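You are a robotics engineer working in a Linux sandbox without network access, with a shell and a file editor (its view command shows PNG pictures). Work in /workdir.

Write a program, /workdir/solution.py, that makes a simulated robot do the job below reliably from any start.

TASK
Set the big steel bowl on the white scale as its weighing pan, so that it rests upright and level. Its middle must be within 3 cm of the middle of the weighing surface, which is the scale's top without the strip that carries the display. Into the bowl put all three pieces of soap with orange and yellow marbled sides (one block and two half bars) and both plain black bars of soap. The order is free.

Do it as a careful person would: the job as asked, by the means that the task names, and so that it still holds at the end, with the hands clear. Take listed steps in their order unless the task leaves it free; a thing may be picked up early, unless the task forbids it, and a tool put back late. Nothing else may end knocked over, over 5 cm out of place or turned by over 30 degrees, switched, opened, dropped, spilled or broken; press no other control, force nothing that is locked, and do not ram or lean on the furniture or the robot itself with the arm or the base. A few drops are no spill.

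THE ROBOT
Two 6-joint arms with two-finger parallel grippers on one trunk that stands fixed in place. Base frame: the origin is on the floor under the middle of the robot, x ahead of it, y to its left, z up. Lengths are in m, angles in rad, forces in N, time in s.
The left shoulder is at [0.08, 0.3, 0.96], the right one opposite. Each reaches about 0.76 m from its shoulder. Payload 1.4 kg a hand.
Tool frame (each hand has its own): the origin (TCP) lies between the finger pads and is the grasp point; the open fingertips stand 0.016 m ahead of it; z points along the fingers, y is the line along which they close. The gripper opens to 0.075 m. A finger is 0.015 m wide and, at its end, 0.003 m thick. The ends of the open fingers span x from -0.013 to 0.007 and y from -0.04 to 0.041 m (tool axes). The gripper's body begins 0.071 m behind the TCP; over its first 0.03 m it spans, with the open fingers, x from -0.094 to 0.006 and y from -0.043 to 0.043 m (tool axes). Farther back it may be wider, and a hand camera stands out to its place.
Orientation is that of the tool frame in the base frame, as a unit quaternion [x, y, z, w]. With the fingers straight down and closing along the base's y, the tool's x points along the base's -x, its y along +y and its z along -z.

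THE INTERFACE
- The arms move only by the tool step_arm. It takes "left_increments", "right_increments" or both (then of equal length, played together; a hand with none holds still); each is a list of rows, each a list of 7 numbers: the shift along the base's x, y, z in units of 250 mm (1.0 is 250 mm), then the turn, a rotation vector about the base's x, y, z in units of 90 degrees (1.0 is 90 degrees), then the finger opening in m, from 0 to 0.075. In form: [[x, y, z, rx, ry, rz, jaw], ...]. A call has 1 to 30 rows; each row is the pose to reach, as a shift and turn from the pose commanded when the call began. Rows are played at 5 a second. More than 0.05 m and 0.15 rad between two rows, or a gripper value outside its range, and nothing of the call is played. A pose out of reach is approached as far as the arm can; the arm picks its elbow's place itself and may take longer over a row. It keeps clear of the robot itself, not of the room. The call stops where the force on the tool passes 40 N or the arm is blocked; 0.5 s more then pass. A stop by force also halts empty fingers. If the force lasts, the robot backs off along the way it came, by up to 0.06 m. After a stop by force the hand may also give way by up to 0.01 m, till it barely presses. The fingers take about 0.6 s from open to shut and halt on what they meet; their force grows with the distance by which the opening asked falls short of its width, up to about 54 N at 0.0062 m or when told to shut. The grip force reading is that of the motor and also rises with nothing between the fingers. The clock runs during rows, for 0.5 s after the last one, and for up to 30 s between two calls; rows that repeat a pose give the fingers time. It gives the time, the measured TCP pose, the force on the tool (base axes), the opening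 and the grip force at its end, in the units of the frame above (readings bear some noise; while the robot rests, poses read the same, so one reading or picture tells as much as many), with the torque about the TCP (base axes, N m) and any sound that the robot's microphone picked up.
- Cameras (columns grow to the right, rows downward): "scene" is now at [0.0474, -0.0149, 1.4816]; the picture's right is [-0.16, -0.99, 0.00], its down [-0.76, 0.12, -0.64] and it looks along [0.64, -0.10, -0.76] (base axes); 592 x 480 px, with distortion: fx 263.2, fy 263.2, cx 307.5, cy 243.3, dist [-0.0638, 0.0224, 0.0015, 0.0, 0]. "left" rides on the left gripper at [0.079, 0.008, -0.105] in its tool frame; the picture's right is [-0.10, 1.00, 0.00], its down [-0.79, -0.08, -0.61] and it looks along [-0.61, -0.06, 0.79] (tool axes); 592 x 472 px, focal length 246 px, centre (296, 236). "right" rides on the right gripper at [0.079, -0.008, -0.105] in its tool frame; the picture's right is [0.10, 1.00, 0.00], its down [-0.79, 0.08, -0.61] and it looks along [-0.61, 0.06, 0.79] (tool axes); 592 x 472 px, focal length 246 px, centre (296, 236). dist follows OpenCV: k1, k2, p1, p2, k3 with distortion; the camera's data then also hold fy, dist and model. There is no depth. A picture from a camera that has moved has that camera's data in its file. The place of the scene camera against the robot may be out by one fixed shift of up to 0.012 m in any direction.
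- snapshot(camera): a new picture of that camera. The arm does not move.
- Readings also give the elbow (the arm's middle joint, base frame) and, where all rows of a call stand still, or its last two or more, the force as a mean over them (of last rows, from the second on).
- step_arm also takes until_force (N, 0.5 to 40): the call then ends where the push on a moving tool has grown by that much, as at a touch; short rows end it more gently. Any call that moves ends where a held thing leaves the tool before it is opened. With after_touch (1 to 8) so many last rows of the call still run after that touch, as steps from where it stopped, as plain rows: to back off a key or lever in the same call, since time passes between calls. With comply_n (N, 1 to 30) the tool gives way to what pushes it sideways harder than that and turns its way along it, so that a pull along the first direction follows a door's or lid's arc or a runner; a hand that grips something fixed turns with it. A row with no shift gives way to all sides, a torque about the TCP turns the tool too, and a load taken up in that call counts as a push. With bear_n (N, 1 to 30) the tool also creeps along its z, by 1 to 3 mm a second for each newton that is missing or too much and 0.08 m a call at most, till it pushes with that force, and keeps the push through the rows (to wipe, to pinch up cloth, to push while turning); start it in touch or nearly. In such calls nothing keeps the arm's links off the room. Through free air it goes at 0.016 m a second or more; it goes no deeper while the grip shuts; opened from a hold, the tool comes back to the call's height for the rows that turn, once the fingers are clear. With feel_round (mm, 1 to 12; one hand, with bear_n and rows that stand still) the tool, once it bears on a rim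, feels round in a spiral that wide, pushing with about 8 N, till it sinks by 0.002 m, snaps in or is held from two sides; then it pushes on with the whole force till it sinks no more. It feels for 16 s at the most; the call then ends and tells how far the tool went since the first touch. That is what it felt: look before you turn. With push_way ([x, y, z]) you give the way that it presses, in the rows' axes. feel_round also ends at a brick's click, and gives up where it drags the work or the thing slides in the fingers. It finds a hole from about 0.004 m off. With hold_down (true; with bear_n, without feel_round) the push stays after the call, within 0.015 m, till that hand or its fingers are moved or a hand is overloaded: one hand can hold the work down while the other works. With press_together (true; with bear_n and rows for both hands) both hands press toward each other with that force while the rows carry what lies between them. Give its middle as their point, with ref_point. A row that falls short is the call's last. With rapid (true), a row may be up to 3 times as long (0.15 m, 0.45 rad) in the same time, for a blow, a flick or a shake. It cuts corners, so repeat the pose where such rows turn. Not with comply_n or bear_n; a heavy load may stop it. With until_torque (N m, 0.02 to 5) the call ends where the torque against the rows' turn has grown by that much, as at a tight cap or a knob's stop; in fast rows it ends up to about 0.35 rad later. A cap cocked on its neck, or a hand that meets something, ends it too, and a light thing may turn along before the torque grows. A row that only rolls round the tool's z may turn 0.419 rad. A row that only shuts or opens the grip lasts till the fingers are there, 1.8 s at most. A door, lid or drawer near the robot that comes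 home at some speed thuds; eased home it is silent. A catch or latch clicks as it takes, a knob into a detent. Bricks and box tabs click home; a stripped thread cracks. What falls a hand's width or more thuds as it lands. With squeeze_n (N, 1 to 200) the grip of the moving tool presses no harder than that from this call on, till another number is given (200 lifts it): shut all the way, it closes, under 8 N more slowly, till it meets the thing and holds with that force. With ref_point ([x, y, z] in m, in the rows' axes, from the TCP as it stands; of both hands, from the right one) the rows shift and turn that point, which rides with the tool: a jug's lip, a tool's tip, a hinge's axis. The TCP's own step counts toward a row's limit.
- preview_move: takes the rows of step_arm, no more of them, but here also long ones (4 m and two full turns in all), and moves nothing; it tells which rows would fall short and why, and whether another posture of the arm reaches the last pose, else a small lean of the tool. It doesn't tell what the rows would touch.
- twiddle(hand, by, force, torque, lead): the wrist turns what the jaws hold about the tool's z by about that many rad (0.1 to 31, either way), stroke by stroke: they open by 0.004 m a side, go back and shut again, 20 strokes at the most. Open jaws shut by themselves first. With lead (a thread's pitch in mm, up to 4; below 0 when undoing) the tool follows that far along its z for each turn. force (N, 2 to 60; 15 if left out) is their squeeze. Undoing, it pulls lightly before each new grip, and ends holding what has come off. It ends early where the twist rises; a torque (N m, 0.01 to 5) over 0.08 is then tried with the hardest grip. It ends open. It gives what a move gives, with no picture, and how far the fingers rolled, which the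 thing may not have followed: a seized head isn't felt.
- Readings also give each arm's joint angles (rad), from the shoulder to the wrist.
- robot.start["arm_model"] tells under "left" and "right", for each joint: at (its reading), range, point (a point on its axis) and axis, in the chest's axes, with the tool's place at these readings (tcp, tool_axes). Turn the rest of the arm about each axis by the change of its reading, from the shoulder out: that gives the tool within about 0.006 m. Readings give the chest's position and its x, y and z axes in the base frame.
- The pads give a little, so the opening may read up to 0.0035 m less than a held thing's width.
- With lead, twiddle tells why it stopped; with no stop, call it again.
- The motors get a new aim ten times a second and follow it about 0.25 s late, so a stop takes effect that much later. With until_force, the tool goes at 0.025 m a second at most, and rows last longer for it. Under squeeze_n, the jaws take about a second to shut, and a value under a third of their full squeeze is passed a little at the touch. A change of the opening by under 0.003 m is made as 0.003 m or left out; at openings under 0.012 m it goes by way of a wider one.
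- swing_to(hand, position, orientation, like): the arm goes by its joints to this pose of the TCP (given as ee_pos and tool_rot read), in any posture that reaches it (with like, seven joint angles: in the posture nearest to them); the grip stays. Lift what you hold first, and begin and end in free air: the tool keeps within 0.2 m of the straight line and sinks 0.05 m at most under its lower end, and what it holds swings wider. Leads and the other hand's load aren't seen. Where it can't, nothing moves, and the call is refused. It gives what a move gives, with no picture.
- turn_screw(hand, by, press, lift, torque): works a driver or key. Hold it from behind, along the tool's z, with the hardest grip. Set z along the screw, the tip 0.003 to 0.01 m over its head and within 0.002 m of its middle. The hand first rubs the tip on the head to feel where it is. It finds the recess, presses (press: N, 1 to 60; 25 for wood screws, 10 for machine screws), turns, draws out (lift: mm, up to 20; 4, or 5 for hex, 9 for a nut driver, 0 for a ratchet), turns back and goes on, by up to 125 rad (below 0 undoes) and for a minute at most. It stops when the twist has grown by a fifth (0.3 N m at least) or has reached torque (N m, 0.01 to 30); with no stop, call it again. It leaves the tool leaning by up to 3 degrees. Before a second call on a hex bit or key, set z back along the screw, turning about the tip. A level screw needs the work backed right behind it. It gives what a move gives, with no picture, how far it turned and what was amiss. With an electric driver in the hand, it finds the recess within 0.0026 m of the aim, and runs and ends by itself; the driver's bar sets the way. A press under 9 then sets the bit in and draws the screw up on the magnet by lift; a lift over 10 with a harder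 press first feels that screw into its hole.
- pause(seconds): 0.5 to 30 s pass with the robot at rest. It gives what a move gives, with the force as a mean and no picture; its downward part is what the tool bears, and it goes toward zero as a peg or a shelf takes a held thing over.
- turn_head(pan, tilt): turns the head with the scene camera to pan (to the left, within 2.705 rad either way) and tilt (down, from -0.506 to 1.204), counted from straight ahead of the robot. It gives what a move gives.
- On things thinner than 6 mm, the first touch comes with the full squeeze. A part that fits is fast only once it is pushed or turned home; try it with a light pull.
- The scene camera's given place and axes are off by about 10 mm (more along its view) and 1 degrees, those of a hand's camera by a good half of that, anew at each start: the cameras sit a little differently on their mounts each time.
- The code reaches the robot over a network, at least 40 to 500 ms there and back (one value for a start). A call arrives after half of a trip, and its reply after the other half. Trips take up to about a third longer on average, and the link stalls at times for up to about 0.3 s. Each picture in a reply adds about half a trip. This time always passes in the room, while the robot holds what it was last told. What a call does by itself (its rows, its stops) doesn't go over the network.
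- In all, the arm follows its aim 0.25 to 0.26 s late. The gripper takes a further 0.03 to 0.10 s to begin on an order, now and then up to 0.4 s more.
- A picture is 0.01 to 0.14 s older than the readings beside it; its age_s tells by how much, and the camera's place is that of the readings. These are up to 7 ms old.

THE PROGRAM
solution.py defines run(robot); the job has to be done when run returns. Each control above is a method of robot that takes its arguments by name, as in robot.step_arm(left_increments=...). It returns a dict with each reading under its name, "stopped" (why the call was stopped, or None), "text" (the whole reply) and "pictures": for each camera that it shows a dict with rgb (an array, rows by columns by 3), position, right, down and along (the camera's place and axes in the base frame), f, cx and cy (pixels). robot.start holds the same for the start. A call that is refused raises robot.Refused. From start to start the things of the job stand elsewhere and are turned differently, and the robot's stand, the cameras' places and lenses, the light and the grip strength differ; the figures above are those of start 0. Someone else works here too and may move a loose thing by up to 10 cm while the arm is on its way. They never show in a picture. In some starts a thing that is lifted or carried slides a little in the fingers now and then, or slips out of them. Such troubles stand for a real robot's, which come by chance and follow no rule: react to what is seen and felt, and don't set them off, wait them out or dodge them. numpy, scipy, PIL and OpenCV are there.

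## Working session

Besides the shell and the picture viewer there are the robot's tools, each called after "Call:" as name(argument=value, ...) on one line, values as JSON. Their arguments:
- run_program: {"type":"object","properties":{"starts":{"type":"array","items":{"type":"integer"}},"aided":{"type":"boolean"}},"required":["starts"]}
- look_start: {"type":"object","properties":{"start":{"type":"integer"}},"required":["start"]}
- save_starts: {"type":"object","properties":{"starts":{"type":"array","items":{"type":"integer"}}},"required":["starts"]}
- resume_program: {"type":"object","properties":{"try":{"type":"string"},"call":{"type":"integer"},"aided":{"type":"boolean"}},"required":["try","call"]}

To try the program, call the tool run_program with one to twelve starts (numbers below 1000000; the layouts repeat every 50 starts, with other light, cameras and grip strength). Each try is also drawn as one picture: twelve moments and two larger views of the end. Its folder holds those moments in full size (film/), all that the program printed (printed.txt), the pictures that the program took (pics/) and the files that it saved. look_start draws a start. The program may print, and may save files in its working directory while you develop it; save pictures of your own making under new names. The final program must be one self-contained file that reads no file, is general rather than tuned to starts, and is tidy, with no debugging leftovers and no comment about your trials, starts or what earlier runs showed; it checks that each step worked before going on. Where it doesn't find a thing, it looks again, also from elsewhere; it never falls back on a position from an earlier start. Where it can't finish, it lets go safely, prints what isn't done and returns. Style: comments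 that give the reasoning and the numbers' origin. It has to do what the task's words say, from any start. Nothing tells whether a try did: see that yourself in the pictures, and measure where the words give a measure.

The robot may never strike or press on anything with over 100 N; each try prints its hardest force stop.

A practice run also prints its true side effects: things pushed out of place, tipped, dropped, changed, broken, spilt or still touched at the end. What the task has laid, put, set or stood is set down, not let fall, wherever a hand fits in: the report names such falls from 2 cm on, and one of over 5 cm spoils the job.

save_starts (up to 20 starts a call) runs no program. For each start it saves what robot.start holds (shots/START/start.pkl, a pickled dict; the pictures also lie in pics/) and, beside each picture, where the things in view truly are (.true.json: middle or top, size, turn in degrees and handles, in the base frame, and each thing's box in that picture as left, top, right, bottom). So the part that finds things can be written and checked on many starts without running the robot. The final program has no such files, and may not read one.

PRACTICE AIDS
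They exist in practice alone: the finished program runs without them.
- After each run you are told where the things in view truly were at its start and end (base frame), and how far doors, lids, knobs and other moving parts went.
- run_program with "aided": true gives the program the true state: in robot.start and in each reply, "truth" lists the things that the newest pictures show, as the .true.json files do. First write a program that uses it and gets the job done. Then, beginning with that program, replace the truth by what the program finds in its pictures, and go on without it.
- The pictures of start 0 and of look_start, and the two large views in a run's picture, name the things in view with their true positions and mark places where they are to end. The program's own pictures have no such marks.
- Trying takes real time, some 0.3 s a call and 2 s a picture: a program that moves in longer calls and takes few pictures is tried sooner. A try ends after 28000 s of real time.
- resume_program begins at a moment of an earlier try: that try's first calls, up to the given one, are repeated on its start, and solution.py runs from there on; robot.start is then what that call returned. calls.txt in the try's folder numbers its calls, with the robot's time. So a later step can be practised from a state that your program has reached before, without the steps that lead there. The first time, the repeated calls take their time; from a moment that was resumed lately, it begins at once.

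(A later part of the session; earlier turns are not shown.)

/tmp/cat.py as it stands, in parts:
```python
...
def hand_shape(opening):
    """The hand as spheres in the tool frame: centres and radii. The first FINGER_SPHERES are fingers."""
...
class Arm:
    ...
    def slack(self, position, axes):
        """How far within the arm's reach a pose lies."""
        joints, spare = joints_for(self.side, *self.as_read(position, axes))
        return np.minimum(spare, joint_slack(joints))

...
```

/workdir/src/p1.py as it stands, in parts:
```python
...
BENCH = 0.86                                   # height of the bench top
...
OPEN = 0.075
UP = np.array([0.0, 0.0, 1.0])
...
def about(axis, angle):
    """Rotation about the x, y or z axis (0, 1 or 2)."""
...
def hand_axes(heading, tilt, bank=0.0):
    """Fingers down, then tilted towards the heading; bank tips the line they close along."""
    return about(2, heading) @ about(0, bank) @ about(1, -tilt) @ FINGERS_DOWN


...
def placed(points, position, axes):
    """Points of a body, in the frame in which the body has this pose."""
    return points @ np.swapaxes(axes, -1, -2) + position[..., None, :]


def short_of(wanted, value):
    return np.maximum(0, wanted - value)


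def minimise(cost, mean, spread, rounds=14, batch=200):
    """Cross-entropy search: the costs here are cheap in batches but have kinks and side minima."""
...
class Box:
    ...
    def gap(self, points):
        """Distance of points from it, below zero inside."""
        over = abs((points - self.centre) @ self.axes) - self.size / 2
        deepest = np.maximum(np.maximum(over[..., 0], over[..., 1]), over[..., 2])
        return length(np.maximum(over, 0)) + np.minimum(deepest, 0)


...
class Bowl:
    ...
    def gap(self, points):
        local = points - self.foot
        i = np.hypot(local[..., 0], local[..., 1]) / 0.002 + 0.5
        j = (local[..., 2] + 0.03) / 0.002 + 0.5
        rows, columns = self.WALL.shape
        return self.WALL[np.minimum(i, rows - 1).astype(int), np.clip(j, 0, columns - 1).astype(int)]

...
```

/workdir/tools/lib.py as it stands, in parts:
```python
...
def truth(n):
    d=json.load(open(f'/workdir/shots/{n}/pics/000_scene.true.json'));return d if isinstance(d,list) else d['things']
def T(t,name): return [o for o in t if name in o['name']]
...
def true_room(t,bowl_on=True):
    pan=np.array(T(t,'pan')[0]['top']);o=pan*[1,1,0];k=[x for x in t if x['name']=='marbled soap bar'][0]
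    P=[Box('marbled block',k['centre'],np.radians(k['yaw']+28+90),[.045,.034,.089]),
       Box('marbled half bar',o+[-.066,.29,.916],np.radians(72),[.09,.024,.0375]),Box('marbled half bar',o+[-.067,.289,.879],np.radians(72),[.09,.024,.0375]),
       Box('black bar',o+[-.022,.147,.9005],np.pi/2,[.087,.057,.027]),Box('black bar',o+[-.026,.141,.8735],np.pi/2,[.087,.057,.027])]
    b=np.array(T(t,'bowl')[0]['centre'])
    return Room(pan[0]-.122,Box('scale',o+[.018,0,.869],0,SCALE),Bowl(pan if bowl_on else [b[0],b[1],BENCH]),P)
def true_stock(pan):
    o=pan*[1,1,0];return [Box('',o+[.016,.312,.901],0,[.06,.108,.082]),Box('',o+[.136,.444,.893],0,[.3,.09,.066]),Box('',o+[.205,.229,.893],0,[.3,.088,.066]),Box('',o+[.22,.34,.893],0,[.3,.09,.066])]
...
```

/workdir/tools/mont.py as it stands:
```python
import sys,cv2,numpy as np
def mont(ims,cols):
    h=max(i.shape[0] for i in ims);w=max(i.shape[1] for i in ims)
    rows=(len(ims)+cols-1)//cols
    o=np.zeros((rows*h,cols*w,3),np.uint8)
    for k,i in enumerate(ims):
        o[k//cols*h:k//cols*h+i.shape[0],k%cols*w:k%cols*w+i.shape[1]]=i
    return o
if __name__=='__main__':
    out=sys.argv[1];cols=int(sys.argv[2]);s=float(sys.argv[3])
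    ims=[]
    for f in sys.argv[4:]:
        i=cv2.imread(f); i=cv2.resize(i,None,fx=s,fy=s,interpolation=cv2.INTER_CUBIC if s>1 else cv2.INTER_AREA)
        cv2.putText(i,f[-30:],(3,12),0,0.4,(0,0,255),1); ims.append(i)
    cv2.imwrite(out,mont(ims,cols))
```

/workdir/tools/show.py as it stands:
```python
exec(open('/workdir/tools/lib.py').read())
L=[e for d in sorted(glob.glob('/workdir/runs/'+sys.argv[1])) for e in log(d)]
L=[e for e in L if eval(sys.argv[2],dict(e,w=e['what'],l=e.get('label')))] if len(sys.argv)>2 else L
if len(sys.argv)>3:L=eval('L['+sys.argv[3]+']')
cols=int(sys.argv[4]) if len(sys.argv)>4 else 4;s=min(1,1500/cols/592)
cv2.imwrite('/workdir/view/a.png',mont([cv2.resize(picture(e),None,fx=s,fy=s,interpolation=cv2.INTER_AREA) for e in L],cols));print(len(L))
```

Call:
run_program(starts=[5], aided=true)

```text
start 5: the program ran to its end; ended at 589 s after 400 calls; force stops 0; side effects: ivory soap tipped; ivory soap was pushed out of place; marbled soap half bar was let fall 4 cm into its place; marbled soap bar was let fall 3 cm into its place; picture: runs/014_start5/film.png
truly, at the start (base frame, m): steel mixing bowl middle [0.54, -0.31, 0.922], turned -90.0 degrees; kitchen scale pan top [0.512, -0.08, 0.878], turned 90.0 degrees; marbled soap half bar middle [0.446, 0.21, 0.916], turned -90.0 degrees; marbled soap half bar middle [0.445, 0.209, 0.879], turned -90.0 degrees; marbled soap bar middle [0.453, 0.327, 0.904], turned 93.0 degrees; tar soap bar middle [0.49, 0.067, 0.9], turned -90.0 degrees; tar soap bar middle [0.486, 0.061, 0.873], turned -90.0 degrees; clay soap bar middle [0.508, 0.364, 0.893], turned -90.0 degrees; plain soap bar middle [0.527, 0.241, 0.873], turned -90.0 degrees; plain soap bar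 middle [0.527, 0.24, 0.9], turned -90.0 degrees; clay soap bar middle [0.53, 0.364, 0.893], turned -90.0 degrees; plain soap bar middle [0.529, 0.223, 0.929], turned -90.0 degrees; rose soap bar middle [0.552, 0.365, 0.893], turned -90.0 degrees; rose soap bar middle [0.572, 0.364, 0.892], turned -90.0 degrees; sage soap bar middle [0.595, 0.26, 0.893], turned -90.0 degrees; rose soap bar middle [0.595, 0.364, 0.892], turned -90.0 degrees
truly, at the end (base frame, m): steel mixing bowl middle [0.521, -0.087, 0.94], turned -80.0 degrees; kitchen scale pan top [0.512, -0.08, 0.878], turned 90.0 degrees; marbled soap half bar middle [0.516, -0.076, 0.935], turned 177.0 degrees; marbled soap half bar middle [0.493, -0.112, 0.913], turned 169.0 degrees; marbled soap bar middle [0.529, -0.087, 0.901], turned -111.0 degrees; tar soap bar middle [0.517, -0.13, 0.94], turned -33.0 degrees; tar soap bar middle [0.535, -0.051, 0.926], turned -21.0 degrees; clay soap bar middle [0.508, 0.364, 0.893], turned -90.0 degrees; clay soap bar middle [0.53, 0.364, 0.893], turned -90.0 degrees; rose soap bar middle [0.552, 0.365, 0.893], turned -90.0 degrees; rose soap bar middle [0.572, 0.364, 0.892], turned -90.0 degrees; rose soap bar middle [0.595, 0.364, 0.892], turned -90.0 degrees
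truly, parts that move: kitchen scale tare button slides from 0 (shut) to 2 (open) mm: -0 at the start, -0 to -0 on the way, -0 at the end; press ram slides from 0 (shut) to 38 (open) mm: -0 at the start, -0 to -0 on the way, -0 at the end; press lever turns from 0 (shut) to 90 (open) degrees: -0 at the start, -0 to -0 on the way, -0 at the end
Looking again, because the fingers shut to 0 mm.
Looking again, because the fingers shut to 0 mm.
Looking again, because the fingers shut to 0 mm.
The bowl stands on the scale with all five pieces of soap in it.
```

```bash
cd /workdir && cut -c1-250 runs/014_start5/debug.txt
```

```text
[4|9] SURVEY pan [523 -86 878] bowl-pan [  30 -230  -18] yaw 0.1 lack[-24,142,874]93/27 lack[-24,142,900]93/27 half[-70,287,879]72/37 half[-70,287,916]72/37 ed b[-63,402,904]35/89
[4|9]    truth steb[540,-310,922](-90,0) kit [512,-80,878](90,None) marh[446,210,916](-90,0) marh[445,209,879](-90,0) marb[453,327,904](93,0) tarr[490,67,900](-90,0) tarr[486,61,873](-90,0)
[4|9] CARRY [-100.3 -100.3   41.3]
[10|26]    move miss [-1 -1  4] lead [0 1 2] slack 62
[11|26]    fit 0.49 [-7  0  3] [-1.9 -4.4 -4. ]
[11|26]    sight_bowl off 12 hand err [10 -2 -6] [2.  4.4 0. ]
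[14|29]    fit 0.51 [ 0 -3  1] [-0.  -0.  -0.5]
[14|29]    sight_bowl off 3 hand err [10  1 -8] [2.  4.4 0. ]
[18|34]    move miss [ 0  0 -4] lead [ 2 -1 -2] slack 102
[23|38]    peek before [('steel mixing b', [540, -310, 922], -90.0, 0)] believed mid 
[24|41]    took 14
[25|41]    peek took [('steel mixing b', [540, -309, 923], -90.0, 0)] believed mid [ 553 -316  916]
[32|51]    station True [-1 -4 24] [('steel mixing b', [509, -89, 970], -90.0, 3)]
[42|60]    feel True [-1.6, 4.8, 5.6, 4.2, 3.8, 5.7, 2.5, 0.5] at [ 507 -194  979] side [4 3 0]
[44|61]    peek release [('steel mixing b', [522, -80, 943], -90.0, 4)] believed mid [535 -76 944]
[46|64]    peek released [('steel mixing b', [526, -81, 940], -90.0, 0)] believed mid 
[50|72] SURVEY pan [521 -85 878] bowl-pan [14 -1  0] yaw 0.8 half[-69,287,879]72/37 half[-69,287,916]72/37 lack[-22,142,874]92/27 lack[-22,142,900]92/27 ed b[-61,402,904]35/89
[50|72]    truth steb[526,-81,940](-90,0) kit [512,-80,878](90,None) marh[446,210,916](-90,0) marh[445,209,879](-90,0) marb[453,327,904](93,0) tarr[490,67,900](-90,0) tarr[486,61,873](-90,0)
[50|72] GRIP marbled block rel [ 0  0 29] p[460 317 933] head 125 tilt 14 bank 0 w 45 back [-0.001  0.002  1.   ] cost 0.000
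[54|89]    fit 0.79 [ -6  11 -17] [-1.9  0.5 -4.9]
[54|89]    fit 0.70 [-5  7  2] [ 6.9  1.1 -6.2]
[54|89]    sight_piece off 25 hand err [  5 -15  17] [ 1.9 -0.6  0. ]
[58|94]    fit 0.74 [2 0 1] [-0.3 -0.3 -0.1]
[58|94]    fit 0.59 [ 3  7 -9] [ 1.3 -0.7 -1.5]
[58|94]    sight_piece off 2 hand err [  3 -15  16] [ 2.2 -0.3 -0. ]
[63|100]    peek before [('marbled soap b', [453, 327, 904], 93.0, 0)] believed mid 
[64|102]    took 44
[65|102]    peek took [('marbled soap b', [456, 328, 905], 90.0, 0)] believed mid [460 317 904]
[67|106] LAY p[-36  28  63] head -32 tilt 37 bank 0 mid [-17  16  44] back [-0.13   0.079  0.988] cost 0.050
[71|115]    fit 0.55 [-9 -6 15] [ 0.1  0.8 -1.3]
[71|115]    sight_bowl off 19 hand err [11 -9  0] [ 2.1 -1.1  0. ]
[75|120]    move miss [ 7 -7  4] lead [ 1 -3 12] slack -9
[76|120]    fit 0.52 [0 0 1] [ 0.1  0.2 -1.5]
[76|120]    sight_bowl off 1 hand err [11 -9 -1] [ 2.  -1.3  0. ]
[89|134]    feel True [4.2, 6.0, 6.1, 4.4, 1.1, 5.0, 1.9, 4.3, 4.4, 1.3, 2.4] at [499 -59 944] side [ 2 -1  0]
[89|134]    above plan [-1 -1  3]
[90|134]    peek release [('marbled soap b', [491, -57, 936], -74.0, 53)] believed mid [518 -71 925]
[92|136]    peek released [('marbled soap b', [532, -84, 901], -119.0, 90)] believed mid 
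[95|142]    move miss [ 8 -5  3] lead [ 0  0 -6] slack -10
[98|149] SURVEY pan [521 -85 878] bowl-pan [14 -1  0] yaw 0.8 half[-69,287,879]72/37 half[-69,287,916]72/37 lack[-22,141,874]92/27 lack[-22,141,900]92/27
[98|149]    truth steb[526,-80,940](-90,0) kit [512,-80,878](90,None) marh[446,210,916](-90,0) marh[445,209,879](-90,0) marb[532,-84,901](-119,90) tarr[490,67,900](-90,0) tarr[486,61,873](-90,0)
[98|149] GRIP marbled half bar rel [ -8 -25   3] p[445 177 920] head 68 tilt 40 bank -3 w 24 back [-0.237 -0.481  0.844] cost 0.006
[103|165]    fit 0.79 [ 3  6 -6] [ 0.6 -0.1 -0.9]
[103|165]    sight_piece off 9 hand err [  8 -14   6] [ 1.3 -1.2  0. ]
[108|169]    fit 0.77 [ 2  2 -1] [0.4 0.3 0.9]
[108|169]    sight_piece off 3 hand err [  6 -16   6] [ 0.9 -1.4  0. ]
[114|176]    peek before [('marbled soap h', [446, 210, 916], -90.0, 0)] believed mid 
[115|178]    took 22
[116|178]    peek took [('marbled soap h', [448, 209, 916], -93.0, 2)] believed mid [453 201 916]
[118|181] LAY p[-24  34  69] head -34 tilt 40 bank -0 mid [-2 21 67] back [-0.283  0.193  0.94 ] cost 0.067
[121|189]    fit 0.49 [-5 -9  6] [-0.5 -0.4  2.2]
[121|189]    sight_bowl off 11 hand err [11 -8  2] [ 1.4 -1.1  0. ]
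[123|191]    fit 0.49 [-1  0  2] [-0.7  0.1  1.2]
[123|191]    sight_bowl off 1 hand err [11 -8  1] [ 2.1 -1.2  0. ]
[140|208]    feel False [5.3, 4.0, 5.3, 5.6, 5.5, 4.9, 3.8, 5.5, 5.4, 4.6, 4.7, 5.3, 2.6] at [519 -60 934] side [ 2 -2  1]
[140|208]    above plan [  8  -8 -13]
[141|208]    peek release [('marbled soap h', [523, -68, 935], 166.0, 1)] believed mid [542 -73 932]
[143|210]    peek released [('marbled soap h', [523, -68, 935], 166.0, 1)] believed mid 
[148|223] SURVEY pan [521 -85 878] bowl-pan [14 -1  0] yaw 0.8 lack[-22,141,874]92/27 lack[-22,141,900]92/27 half[-68,286,879]71/37
[148|223]    truth steb[526,-80,940](-90,0) kit [512,-80,878](90,None) marh[523,-68,935](166,1) marh[445,209,879](-90,0) marb[532,-84,901](-120,90) tarr[490,67,900](-90,0) tarr[486,61,873](-90,0)
[148|223] GRIP marbled half bar rel [ -8 -25   3] p[445 176 882] head 72 tilt 40 bank 0 w 24 back [-0.168 -0.504  0.847] cost 0.000
[153|239]    fit 0.85 [ 7 19 -5] [ 1.2 -1.4  0.8]
[153|239]    sight_piece off 20 hand err [  6 -26   7] [ 0.9  0.2 -0. ]
[158|243]    fit 0.96 [ 2  4 -2] [ 1.5 -0.8  0.2]
[158|243]    sight_piece off 5 hand err [  5 -29  11] [-0.7  1.  -0. ]
[166|252]    peek before [('marbled soap h', [445, 209, 879], -90.0, 0)] believed mid 
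[167|254]    took 22
[168|254]    peek took [('marbled soap h', [439, 213, 879], -91.0, 0)] believed mid [454 201 879]
[171|258]    move miss [ 1 -1  5] lead [ 2 -1 10] slack 18
[171|258] LAY p[-55 -17  58] head -19 tilt 35 bank -12 mid [-34 -31  51] back [-0.199  0.131  0.971] cost 0.057
[175|267]    fit 0.47 [ -7 -22   9] [-2.   2.1  1.1]
[175|267]    sight_bowl off 24 hand err [10 -8  0] [ 1.3 -1.1 -0. ]
[179|272]    move miss [ 3 -3  4] lead [ 1 -3  3] slack -5
[180|272]    fit 0.53 [0 1 0] [-0.   0.1 -1.3]
[180|272]    sight_bowl off 1 hand err [10 -9  0] [ 1.3 -1.2 -0. ]
[191|284]    feel True [3.6, 4.7, 1.5, 6.8, 3.4, 0.7] at [ 477 -100  958] side [ 2 -1  0]
[191|284]    above plan [-3  3 23]
[192|284]    peek release [('marbled soap h', [475, -98, 960], -180.0, 15)] believed mid [ 499 -114  952]
[194|285]    peek released [('marbled soap h', [492, -102, 913], 161.0, 16)] believed mid 
[195|288]    move miss [ 1 -5 -5] lead [-1 -1 -5] slack -4
[198|296] SURVEY pan [521 -85 878] bowl-pan [14 -1  0] yaw 0.8 lack[-22,141,874]92/27 lack[-22,141,900]92/27
[198|296]    truth steb[526,-80,940](-90,0) marh[523,-68,935](166,1) marh[492,-102,913](161,16) marb[532,-84,901](-120,90) tarr[490,67,900](-90,0) tarr[486,61,873](-90,0)
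[198|296] GRIP black bar rel [-1 25 12] p[498  81 913] head -84 tilt 43 bank 0 w 57 back [-0.053  0.484  0.873] cost 0.011
[206|314]    fit 0.75 [1 7 4] [-1.2 -0.5 -2.5]
[206|314]    sight_piece off 10 hand err [  9 -17  -3] [ 2.5 -0.8 -0. ]
[209|317]    fit 0.56 [1 2 0] [0.1 1.  0.5]
[209|317]    sight_piece off 3 hand err [  7 -19  -3] [ 2.5 -1.8  0. ]
[218|327]    move miss [ 0 -1 -6] lead [ -4  -5 -22] slack 64
[219|327]    peek before [('tar soap bar', [490, 67, 900], -90.0, 0)] believed mid 
[220|329]    took 59
[221|329]    peek took [('tar soap bar', [496, 64, 901], -85.0, 0)] believed mid [499  56 900]
[224|333]    move miss [1 0 4] lead [ 4 -1 15] slack 40
[224|333] LAY p[-44 -21  89] head -44 tilt 40 bank 1 mid [-28 -40  70] back [-0.316  0.29   0.903] cost 0.071
[229|343]    fit 0.57 [ -2 -10  -4] [ 1.4 -0.5 -0.7]
[229|343]    sight_bowl off 12 hand err [10 -8  1] [ 1.1 -1.2  0. ]
[232|346]    fit 0.58 [0 1 0] [-0.   0.  -0.9]
[232|346]    sight_bowl off 1 hand err [ 9 -9  1] [ 1.1 -1.2  0. ]
[236|351]    move miss [-2  1  6] lead [ 5 -2 15] slack 18
[249|363]    feel True [9.0, 4.5, 2.5, 7.6, 6.6, 4.0, 6.1, 1.7, 4.6, 3.2, 2.5, 1.1] at [ 498 -112  970] side [ 4 -2  2]
[249|363]    above plan [ 7 -5  3]
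[250|363]    peek release [('tar soap bar', [512, -132, 948], -43.0, 1)] believed mid [ 515 -132  952]
[252|365]    peek released [('tar soap bar', [516, -125, 942], -40.0, 19)] believed mid 
[253|367]    move miss [-2  1  7] lead [-1  1  3] slack 12
[256|375] SURVEY pan [521 -85 878] bowl-pan [14 -1  0] yaw 0.8 lack[-24,140,874]91/27
[256|375]    truth steb[526,-80,940](-90,0) kit [512,-80,878](90,None) marh[524,-67,935](165,1) marh[493,-102,913](160,15) marb[533,-83,901](-120,90) tarr[516,-125,942](-40,19) tarr[486,61,873](-90,0)
[256|375] GRIP black bar rel [-1 25  9] p[496  80 883] head -88 tilt 41 bank 0 w 57 back [-0.015  0.403  0.915] cost 0.039
[264|394]    fit 0.84 [ -4 -13  -2] [-3.  -1.1  0.3]
[264|394]    sight_piece off 12 hand err [14  1  5] [ 4.1 -0.1 -0. ]
[267|397]    fit 0.80 [1 8 5] [ 1.9  1.3 -2.1]
[267|397]    sight_piece off 10 hand err [12 -5 -1] [ 2.1 -1.4  0. ]
[271|400]    fit 0.85 [ 1 -2 -2] [-1.6 -0.3  1.6]
[271|400]    sight_piece off 4 hand err [11 -5  2] [ 3.7 -1.1 -0. ]
[276|407]    move miss [ -8  -5 -12] lead [-21 -13 -38] slack 66
[280|411]    move miss [ -9 -16 -32] lead [-18 -28 -58] slack 77
[281|411]    peek before [('tar soap bar', [486, 61, 873], -90.0, 0)] believed mid 
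[282|413] SETBACK <run_path>.Setback: the fingers shut to 0 mm
[283|413]    peek release [('tar soap bar', [486, 61, 873], -90.0, 0)] believed mid 
[285|415]    peek released [('tar soap bar', [486, 61, 873], -90.0, 0)] believed mid 
[290|428] SURVEY pan [521 -85 878] bowl-pan [14 -1  0] yaw 0.8 lack[-24,140,874]91/27
[290|428]    truth steb[526,-80,940](-90,0) marh[524,-67,935](165,1) marh[493,-102,913](160,15) marb[533,-83,901](-120,90) tarr[516,-125,942](-40,19) tarr[486,61,873](-90,0)
[290|428] GRIP black bar rel [-1 25  9] p[497  80 883] head -88 tilt 41 bank 0 w 57 back [-0.014  0.413  0.911] cost 0.039
[297|444]    fit 0.78 [0 2 4] [ 2.1  0.1 -1.5]
[297|444]    sight_piece off 6 hand err [11 -5 -3] [ 1.6 -1.1  0. ]
[301|448]    fit 0.89 [-1 -6 -4] [-2.6 -1.7  3.1]
[301|448]    sight_piece off 10 hand err [14 -1  3] [ 4.1  0.6 -0. ]
[305|451]    fit 0.81 [1 8 3] [ 0.8  1.4 -3.3]
[305|451]    sight_piece off 10 hand err [12 -8  0] [ 3.3 -0.8  0. ]
[308|454]    fit 0.81 [ 2 -1 -1] [ 1.1 -0.1  0.7]
[308|454]    sight_piece off 3 hand err [10 -7 -1] [ 2.2 -0.7  0. ]
[313|461]    move miss [-6 -5 -5] lead [-20 -16 -22] slack 61
[317|465]    move miss [ -6 -16 -24] lead [-15 -31 -48] slack 72
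[318|465]    peek before [('tar soap bar', [486, 61, 873], -90.0, 0)] believed mid 
[319|467] SETBACK <run_path>.Setback: the fingers shut to 0 mm
[320|467]    peek release [('tar soap bar', [486, 61, 873], -90.0, 0)] believed mid 
[322|470]    peek released [('tar soap bar', [486, 61, 873], -90.0, 0)] believed mid 
[327|482] SURVEY pan [521 -85 878] bowl-pan [14 -1  0] yaw 0.8 lack[-24,140,874]91/27
[327|482]    truth steb[526,-80,940](-90,0) marh[524,-67,935](165,1) marh[493,-102,913](160,15) marb[533,-83,901](-120,90) tarr[516,-125,942](-40,19) tarr[486,61,873](-90,0)
[327|482] GRIP black bar rel [-1 25  9] p[496  80 882] head -88 tilt 41 bank 0 w 57 back [-0.013  0.395  0.919] cost 0.039
[332|496]    fit 0.79 [-2 -3  0] [-0.3  0.1 -0.7]
[332|496]    sight_piece off 4 hand err [12 -4  0] [ 2.5 -0.8  0. ]
[337|502]    move miss [-13   3  -6] lead [-37   7 -25] slack 63
[341|506]    move miss [-20   4 -24] lead [-40   7 -46] slack 73
[342|506]    peek before [('tar soap bar', [484, 61, 873], -90.0, 0)] believed mid 
[343|508] SETBACK <run_path>.Setback: the fingers shut to 0 mm
[344|508]    peek release [('tar soap bar', [456, 58, 873], -76.0, 0)] believed mid 
[346|511]    peek released [('tar soap bar', [444, 56, 873], -73.0, 0)] believed mid 
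[351|522] SURVEY pan [521 -86 878] bowl-pan [ 9 -8  0] yaw 0.1 lack[-83,135,874]116/27
[351|522]    truth steb[521,-87,940](-80,0) kit [512,-80,878](90,None) marh[518,-72,935](175,1) marh[493,-112,913](169,16) marb[529,-86,901](-111,90) tarr[518,-130,939](-33,16) tarr[427,55,873](-64,0)
[351|522] GRIP black bar rel [-11  22   8] p[428  71 881] head -64 tilt 40 bank 0 w 57 back [-0.23   0.464  0.855] cost 0.003
[357|536]    fit 0.91 [ 2  2 -3] [ 0.3  0.7 -1.2]
[357|536]    sight_piece off 4 hand err [10 -5  2] [ 2.2 -1.5  0. ]
[365|545]    peek before [('tar soap bar', [427, 55, 873], -64.0, 0)] believed mid 
[366|547]    took 58
[367|547]    peek took [('tar soap bar', [428, 56, 873], -64.0, 0)] believed mid [439  49 874]
[370|551] LAY p[-19  50  93] head -35 tilt 40 bank 0 mid [ 2 35 86] back [-0.373  0.26   0.89 ] cost 0.087
[375|559]    fit 0.52 [-1  4  2] [ 0.1 -0.6  0.4]
[375|559]    sight_bowl off 5 hand err [11 -9  0] [ 2.1 -0.9  0. ]
[392|575]    feel True [6.3, 5.0, 4.9, 7.9, 1.9, 3.8, 6.5, 5.6, 4.3, 4.6, 1.1, 1.1] at [517 -49 971] side [ 4 -2  2]
[392|575]    above plan [ 5 -5  0]
[393|575]    peek release [('tar soap bar', [523, -56, 968], -34.0, 2)] believed mid [538 -63 965]
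[395|577]    peek released [('marbled soap h', [516, -76, 935], 177.0, 1)] believed mid 
[400|589] SURVEY pan [522 -86 878] bowl-pan [10 -8  0] yaw 0.1 
[400|589]    truth steb[521,-87,940](-80,0) kit [512,-80,878](90,None) marh[516,-76,935](177,1) marh[493,-112,913](169,15) marb[529,-87,901](-111,90) tarr[517,-130,940](-33,16) tarr[535,-51,926](-21,81)
[400|589] END cpu 78
```

View /workdir/runs/014_start5/film.png

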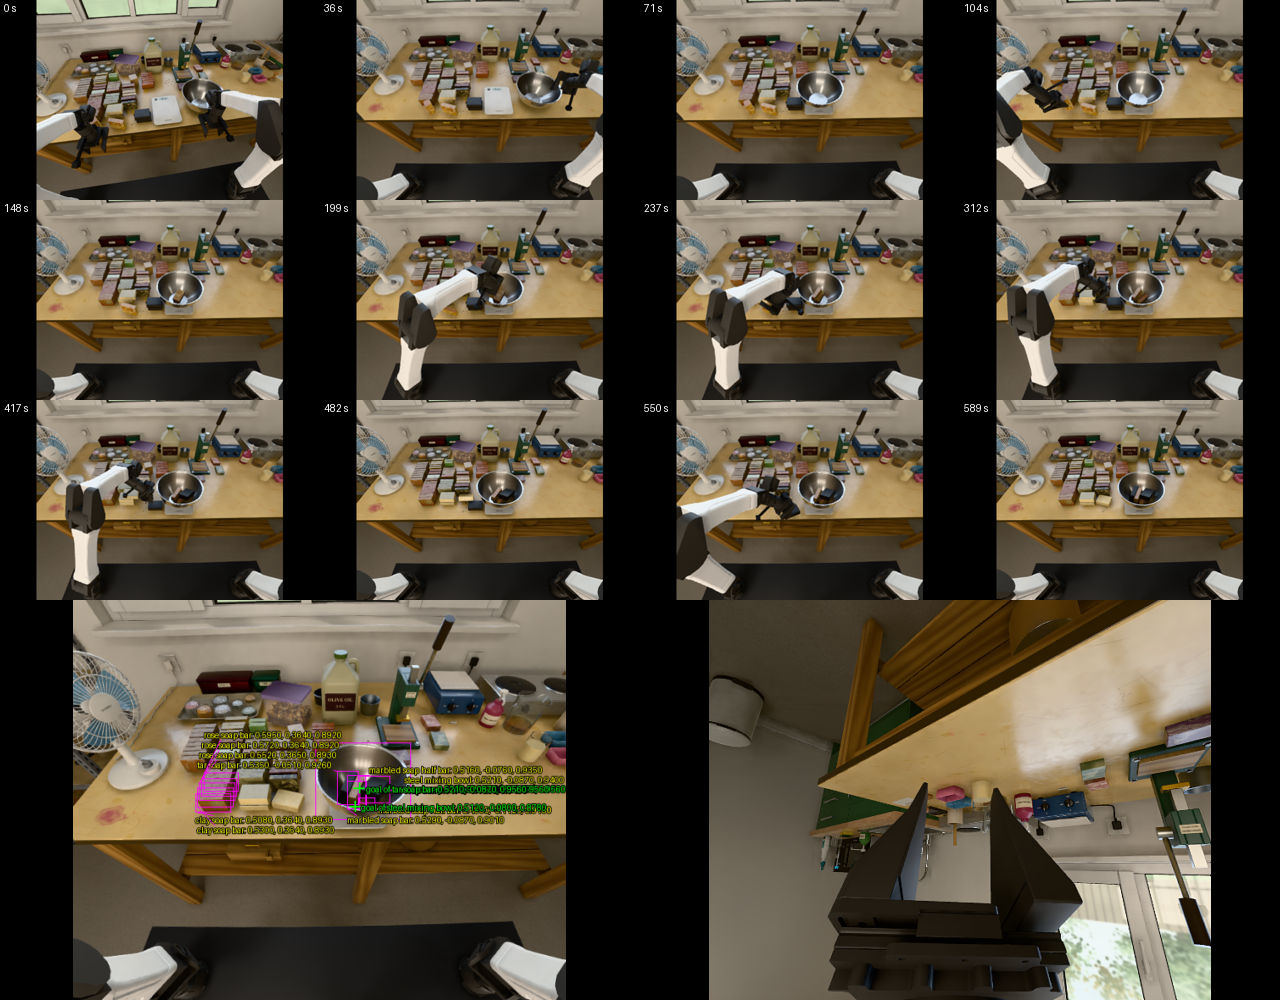

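```bash
cd /workdir && python tools/show.py 014_start5 "205<call<346 and w!='survey' and l not in ('release','released') and w!='sight_bowl'" :16
```

```text
15
```

View /workdir/view/a.png

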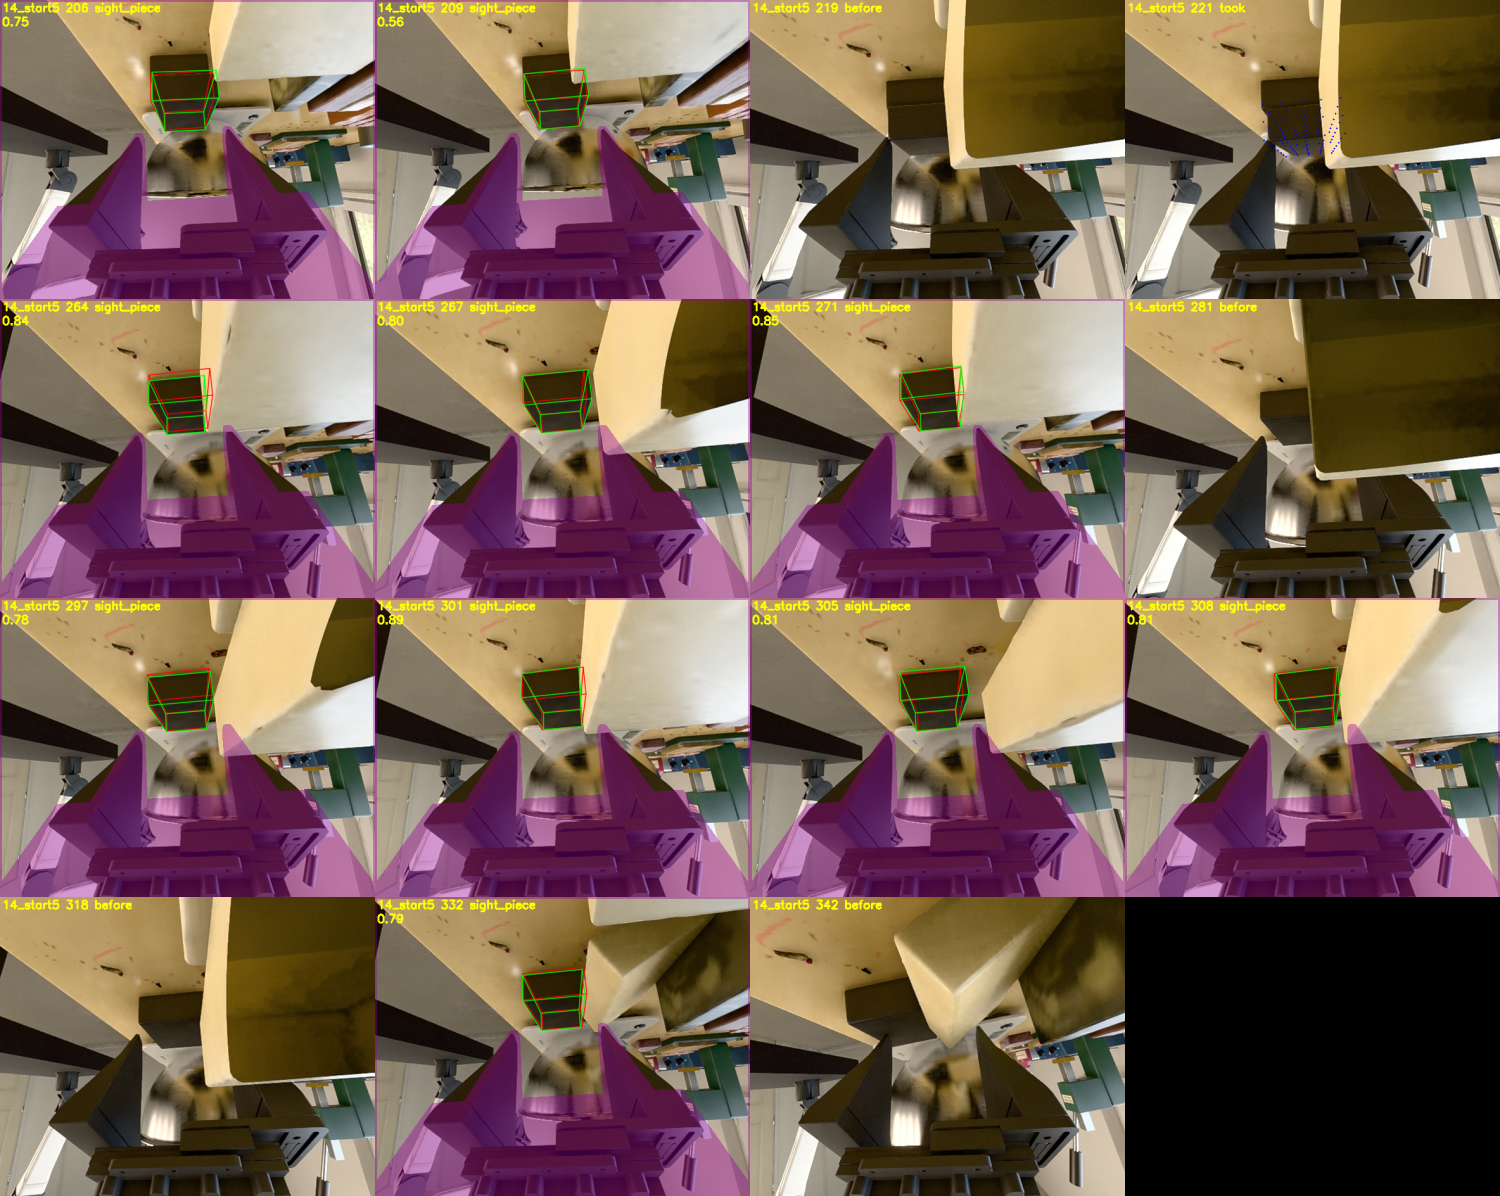

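```bash
cd /workdir && cat > /tmp/t9.py <<'EOF'
exec(open('/workdir/tools/lib.py').read())
import collections
lay=collections.defaultdict(list)
for n in range(40): lay[tuple(np.round(T(truth(n),'pan')[0]['top'][:2],3))].append(n)
class A(Arm):
    def __init__(s,side): s.side=side;s.shift=np.zeros(3);s.twist=np.eye(3)
def best(arm,room,piece,obst,heading,jaw=0.006):
    c,r=hand_shape(OPEN);ahead=about(2,heading)[:,0]
    def parts(t):
        tilt,bank,skew,along,h,sl=t.T
        p=piece.centre+along[:,None]*ahead+h[:,None]*UP;R=hand_axes(heading+skew,tilt,bank);back=hand_axes(heading+skew,sl,bank)@-UP
        cl=[];jm=[];sk=[]
        for a in(0,.02,.04):
            P=placed(c,p+a*back,R)
            g=np.min([o.gap(P) for o in obst],0)-r
            g=np.minimum(g,np.where(np.arange(len(r))<48,1,P[...,2]-r-BENCH))
            cl.append(g.min(1));jm.append((piece.gap(P)-r).min(1));sk.append(arm.slack(p+a*back,R))
        tips=placed(hand_shape(.057)[0][:48],p,R)[...,2].reshape(len(t),2,-1).min(2)
        pen=short_of(piece.bottom+.006,tips.min(1))+short_of(tips.max(1),piece.top-.012)+short_of(abs(along),.032)
        return np.min(cl,0),np.min(jm,0),np.min(sk,0),pen
    def cost(t):
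        cl,jm,sk,pen=parts(t);return -np.minimum(cl,.03)+8*short_of(jaw,jm)+8*short_of(.008,sk)+8*pen+0.002*abs(t[:,1:3]).sum(1)
    b,l=min((minimise(cost,[t0,0,0,-.02*np.sign(t0),0.003,.3*np.sign(t0)],[.3,.1,.1,.01,.004,.3],20,200) for t0 in(.7,.3,-.3)),key=lambda f:f[1])
    return 'tilt %3.0f bank %3.0f skew %3.0f along %3.0f'%(*np.degrees(b[:3]),b[3]*1000)+' clear %2.0f jaw %.1f slack %2.0f pen %.0f'%tuple(1000*x[0] for x in parts(b[None]))
for k,ns in sorted(lay.items()):
    room=true_room(truth(ns[0]));st=true_stock(room.pan);print(k,len(ns))
    for i in(4,3):
        print('   bowl on ',i,best(A(1),room,room.pieces[i],st+[room.bowl,room.scale],-np.pi/2))
    print('   no bowl L',best(A(1),room,room.pieces[4],st+[room.scale]+room.pieces[1:3],-np.pi/2))
    print('   no bowl R',best(A(-1),room,room.pieces[4],st+[room.scale]+room.pieces[1:3],np.pi/2))
EOF
python /tmp/t9.py
```

```text
(np.float64(0.512), np.float64(-0.13)) 1
   bowl on  4 tilt  40 bank  -0 skew  12 along -32 clear 19 jaw 6.0 slack 78 pen 0
   bowl on  3 tilt  46 bank  -9 skew  14 along -27 clear 18 jaw 6.0 slack 68 pen 0
   no bowl L tilt   7 bank   2 skew   0 along -32 clear 30 jaw 8.5 slack  8 pen 0
   no bowl R tilt  29 bank   0 skew  -0 along  -8 clear 40 jaw 9.0 slack 25 pen 0
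(np.float64(0.512), np.float64(-0.08)) 6
   bowl on  4 tilt  40 bank  -0 skew  12 along -32 clear 19 jaw 6.0 slack 73 pen 0
   bowl on  3 tilt  47 bank  -9 skew  14 along -27 clear 18 jaw 6.0 slack 61 pen 0
   no bowl L tilt   2 bank   0 skew  -0 along -27 clear 32 jaw 9.0 slack 10 pen 0
   no bowl R tilt  34 bank   0 skew   0 along  -7 clear 34 jaw 9.0 slack 13 pen 0
(np.float64(0.512), np.float64(-0.03)) 2
   bowl on  4 tilt  40 bank  -0 skew  12 along -32 clear 19 jaw 6.0 slack 66 pen 0
   bowl on  3 tilt  46 bank  -9 skew  14 along -23 clear 18 jaw 6.0 slack 49 pen 0
   no bowl L tilt   1 bank  -0 skew  -0 along -14 clear 38 jaw 9.0 slack 10 pen 0
   no bowl R tilt  37 bank  -1 skew  -0 along -20 clear 30 jaw 8.8 slack  8 pen 0
(np.float64(0.562), np.float64(-0.13)) 5
   bowl on  4 tilt  40 bank  -0 skew  12 along -32 clear 19 jaw 6.0 slack 34 pen 0
   bowl on  3 tilt  46 bank  -9 skew  14 along -22 clear 18 jaw 6.0 slack 24 pen 0
   no bowl L tilt  15 bank   9 skew   1 along -32 clear 20 jaw 6.2 slack  8 pen 0
   no bowl R tilt  37 bank  -1 skew  -0 along -17 clear 30 jaw 8.7 slack  8 pen 0
(np.float64(0.562), np.float64(-0.08)) 9
   bowl on  4 tilt  40 bank  -1 skew  12 along -32 clear 19 jaw 6.0 slack 45 pen 0
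   bowl on  3 tilt  46 bank  -9 skew  14 along -23 clear 18 jaw 6.0 slack 29 pen 0
   no bowl L tilt   7 bank   7 skew   0 along -32 clear 30 jaw 7.0 slack  8 pen 0
   no bowl R tilt  35 bank  -8 skew  -0 along -15 clear 30 jaw 6.7 slack  8 pen 0
(np.float64(0.562), np.float64(-0.03)) 4
   bowl on  4 tilt  40 bank  -1 skew  12 along -32 clear 19 jaw 6.0 slack 51 pen 0
   bowl on  3 tilt  46 bank  -9 skew  14 along -21 clear 18 jaw 6.0 slack 27 pen 0
   no bowl L tilt   6 bank   2 skew  -0 along -32 clear 30 jaw 8.4 slack  8 pen 0
   no bowl R tilt  39 bank  -7 skew  -6 along -29 clear 20 jaw 6.0 slack  8 pen 0
(np.float64(0.562), np.float64(0.02)) 1
   bowl on  4 tilt  40 bank  -1 skew  12 along -32 clear 19 jaw 6.0 slack 43 pen 0
   bowl on  3 tilt  46 bank  -9 skew  14 along -26 clear 18 jaw 6.0 slack 16 pen 0
   no bowl L tilt   5 bank  -0 skew   0 along -18 clear 30 jaw 9.0 slack  8 pen 0
   no bowl R tilt  48 bank  -6 skew  -7 along -32 clear -2 jaw 6.0 slack  8 pen 0
(np.float64(0.612), np.float64(-0.13)) 3
   bowl on  4 tilt  46 bank  -1 skew  12 along -22 clear 19 jaw 6.0 slack  8 pen 0
   bowl on  3 tilt  55 bank  -6 skew  12 along -13 clear 17 jaw 6.0 slack  8 pen 0
   no bowl L tilt  52 bank   8 skew   5 along  32 clear  6 jaw 6.1 slack  8 pen 0
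   no bowl R tilt  40 bank  -7 skew  -6 along -31 clear 19 jaw 6.0 slack  8 pen 0
(np.float64(0.612), np.float64(-0.08)) 7
   bowl on  4 tilt  42 bank  -0 skew  12 along -28 clear 19 jaw 6.0 slack  8 pen 0
   bowl on  3 tilt  54 bank  -6 skew  12 along  -9 clear 17 jaw 6.0 slack  8 pen 0
   no bowl L tilt  50 bank   5 skew   5 along  32 clear  6 jaw 6.8 slack 11 pen 0
   no bowl R tilt  44 bank  -9 skew  -8 along -32 clear  7 jaw 5.2 slack  8 pen 0
(np.float64(0.612), np.float64(-0.03)) 2
   bowl on  4 tilt  43 bank  -1 skew  12 along -26 clear 19 jaw 6.0 slack  8 pen 0
   bowl on  3 tilt  56 bank  -6 skew  12 along  -4 clear 16 jaw 6.0 slack  8 pen 0
   no bowl L tilt  41 bank   7 skew   4 along  32 clear  6 jaw 6.4 slack  8 pen 0
   no bowl R tilt  63 bank  -1 skew  -5 along -31 clear -21 jaw 7.7 slack  8 pen 0
```

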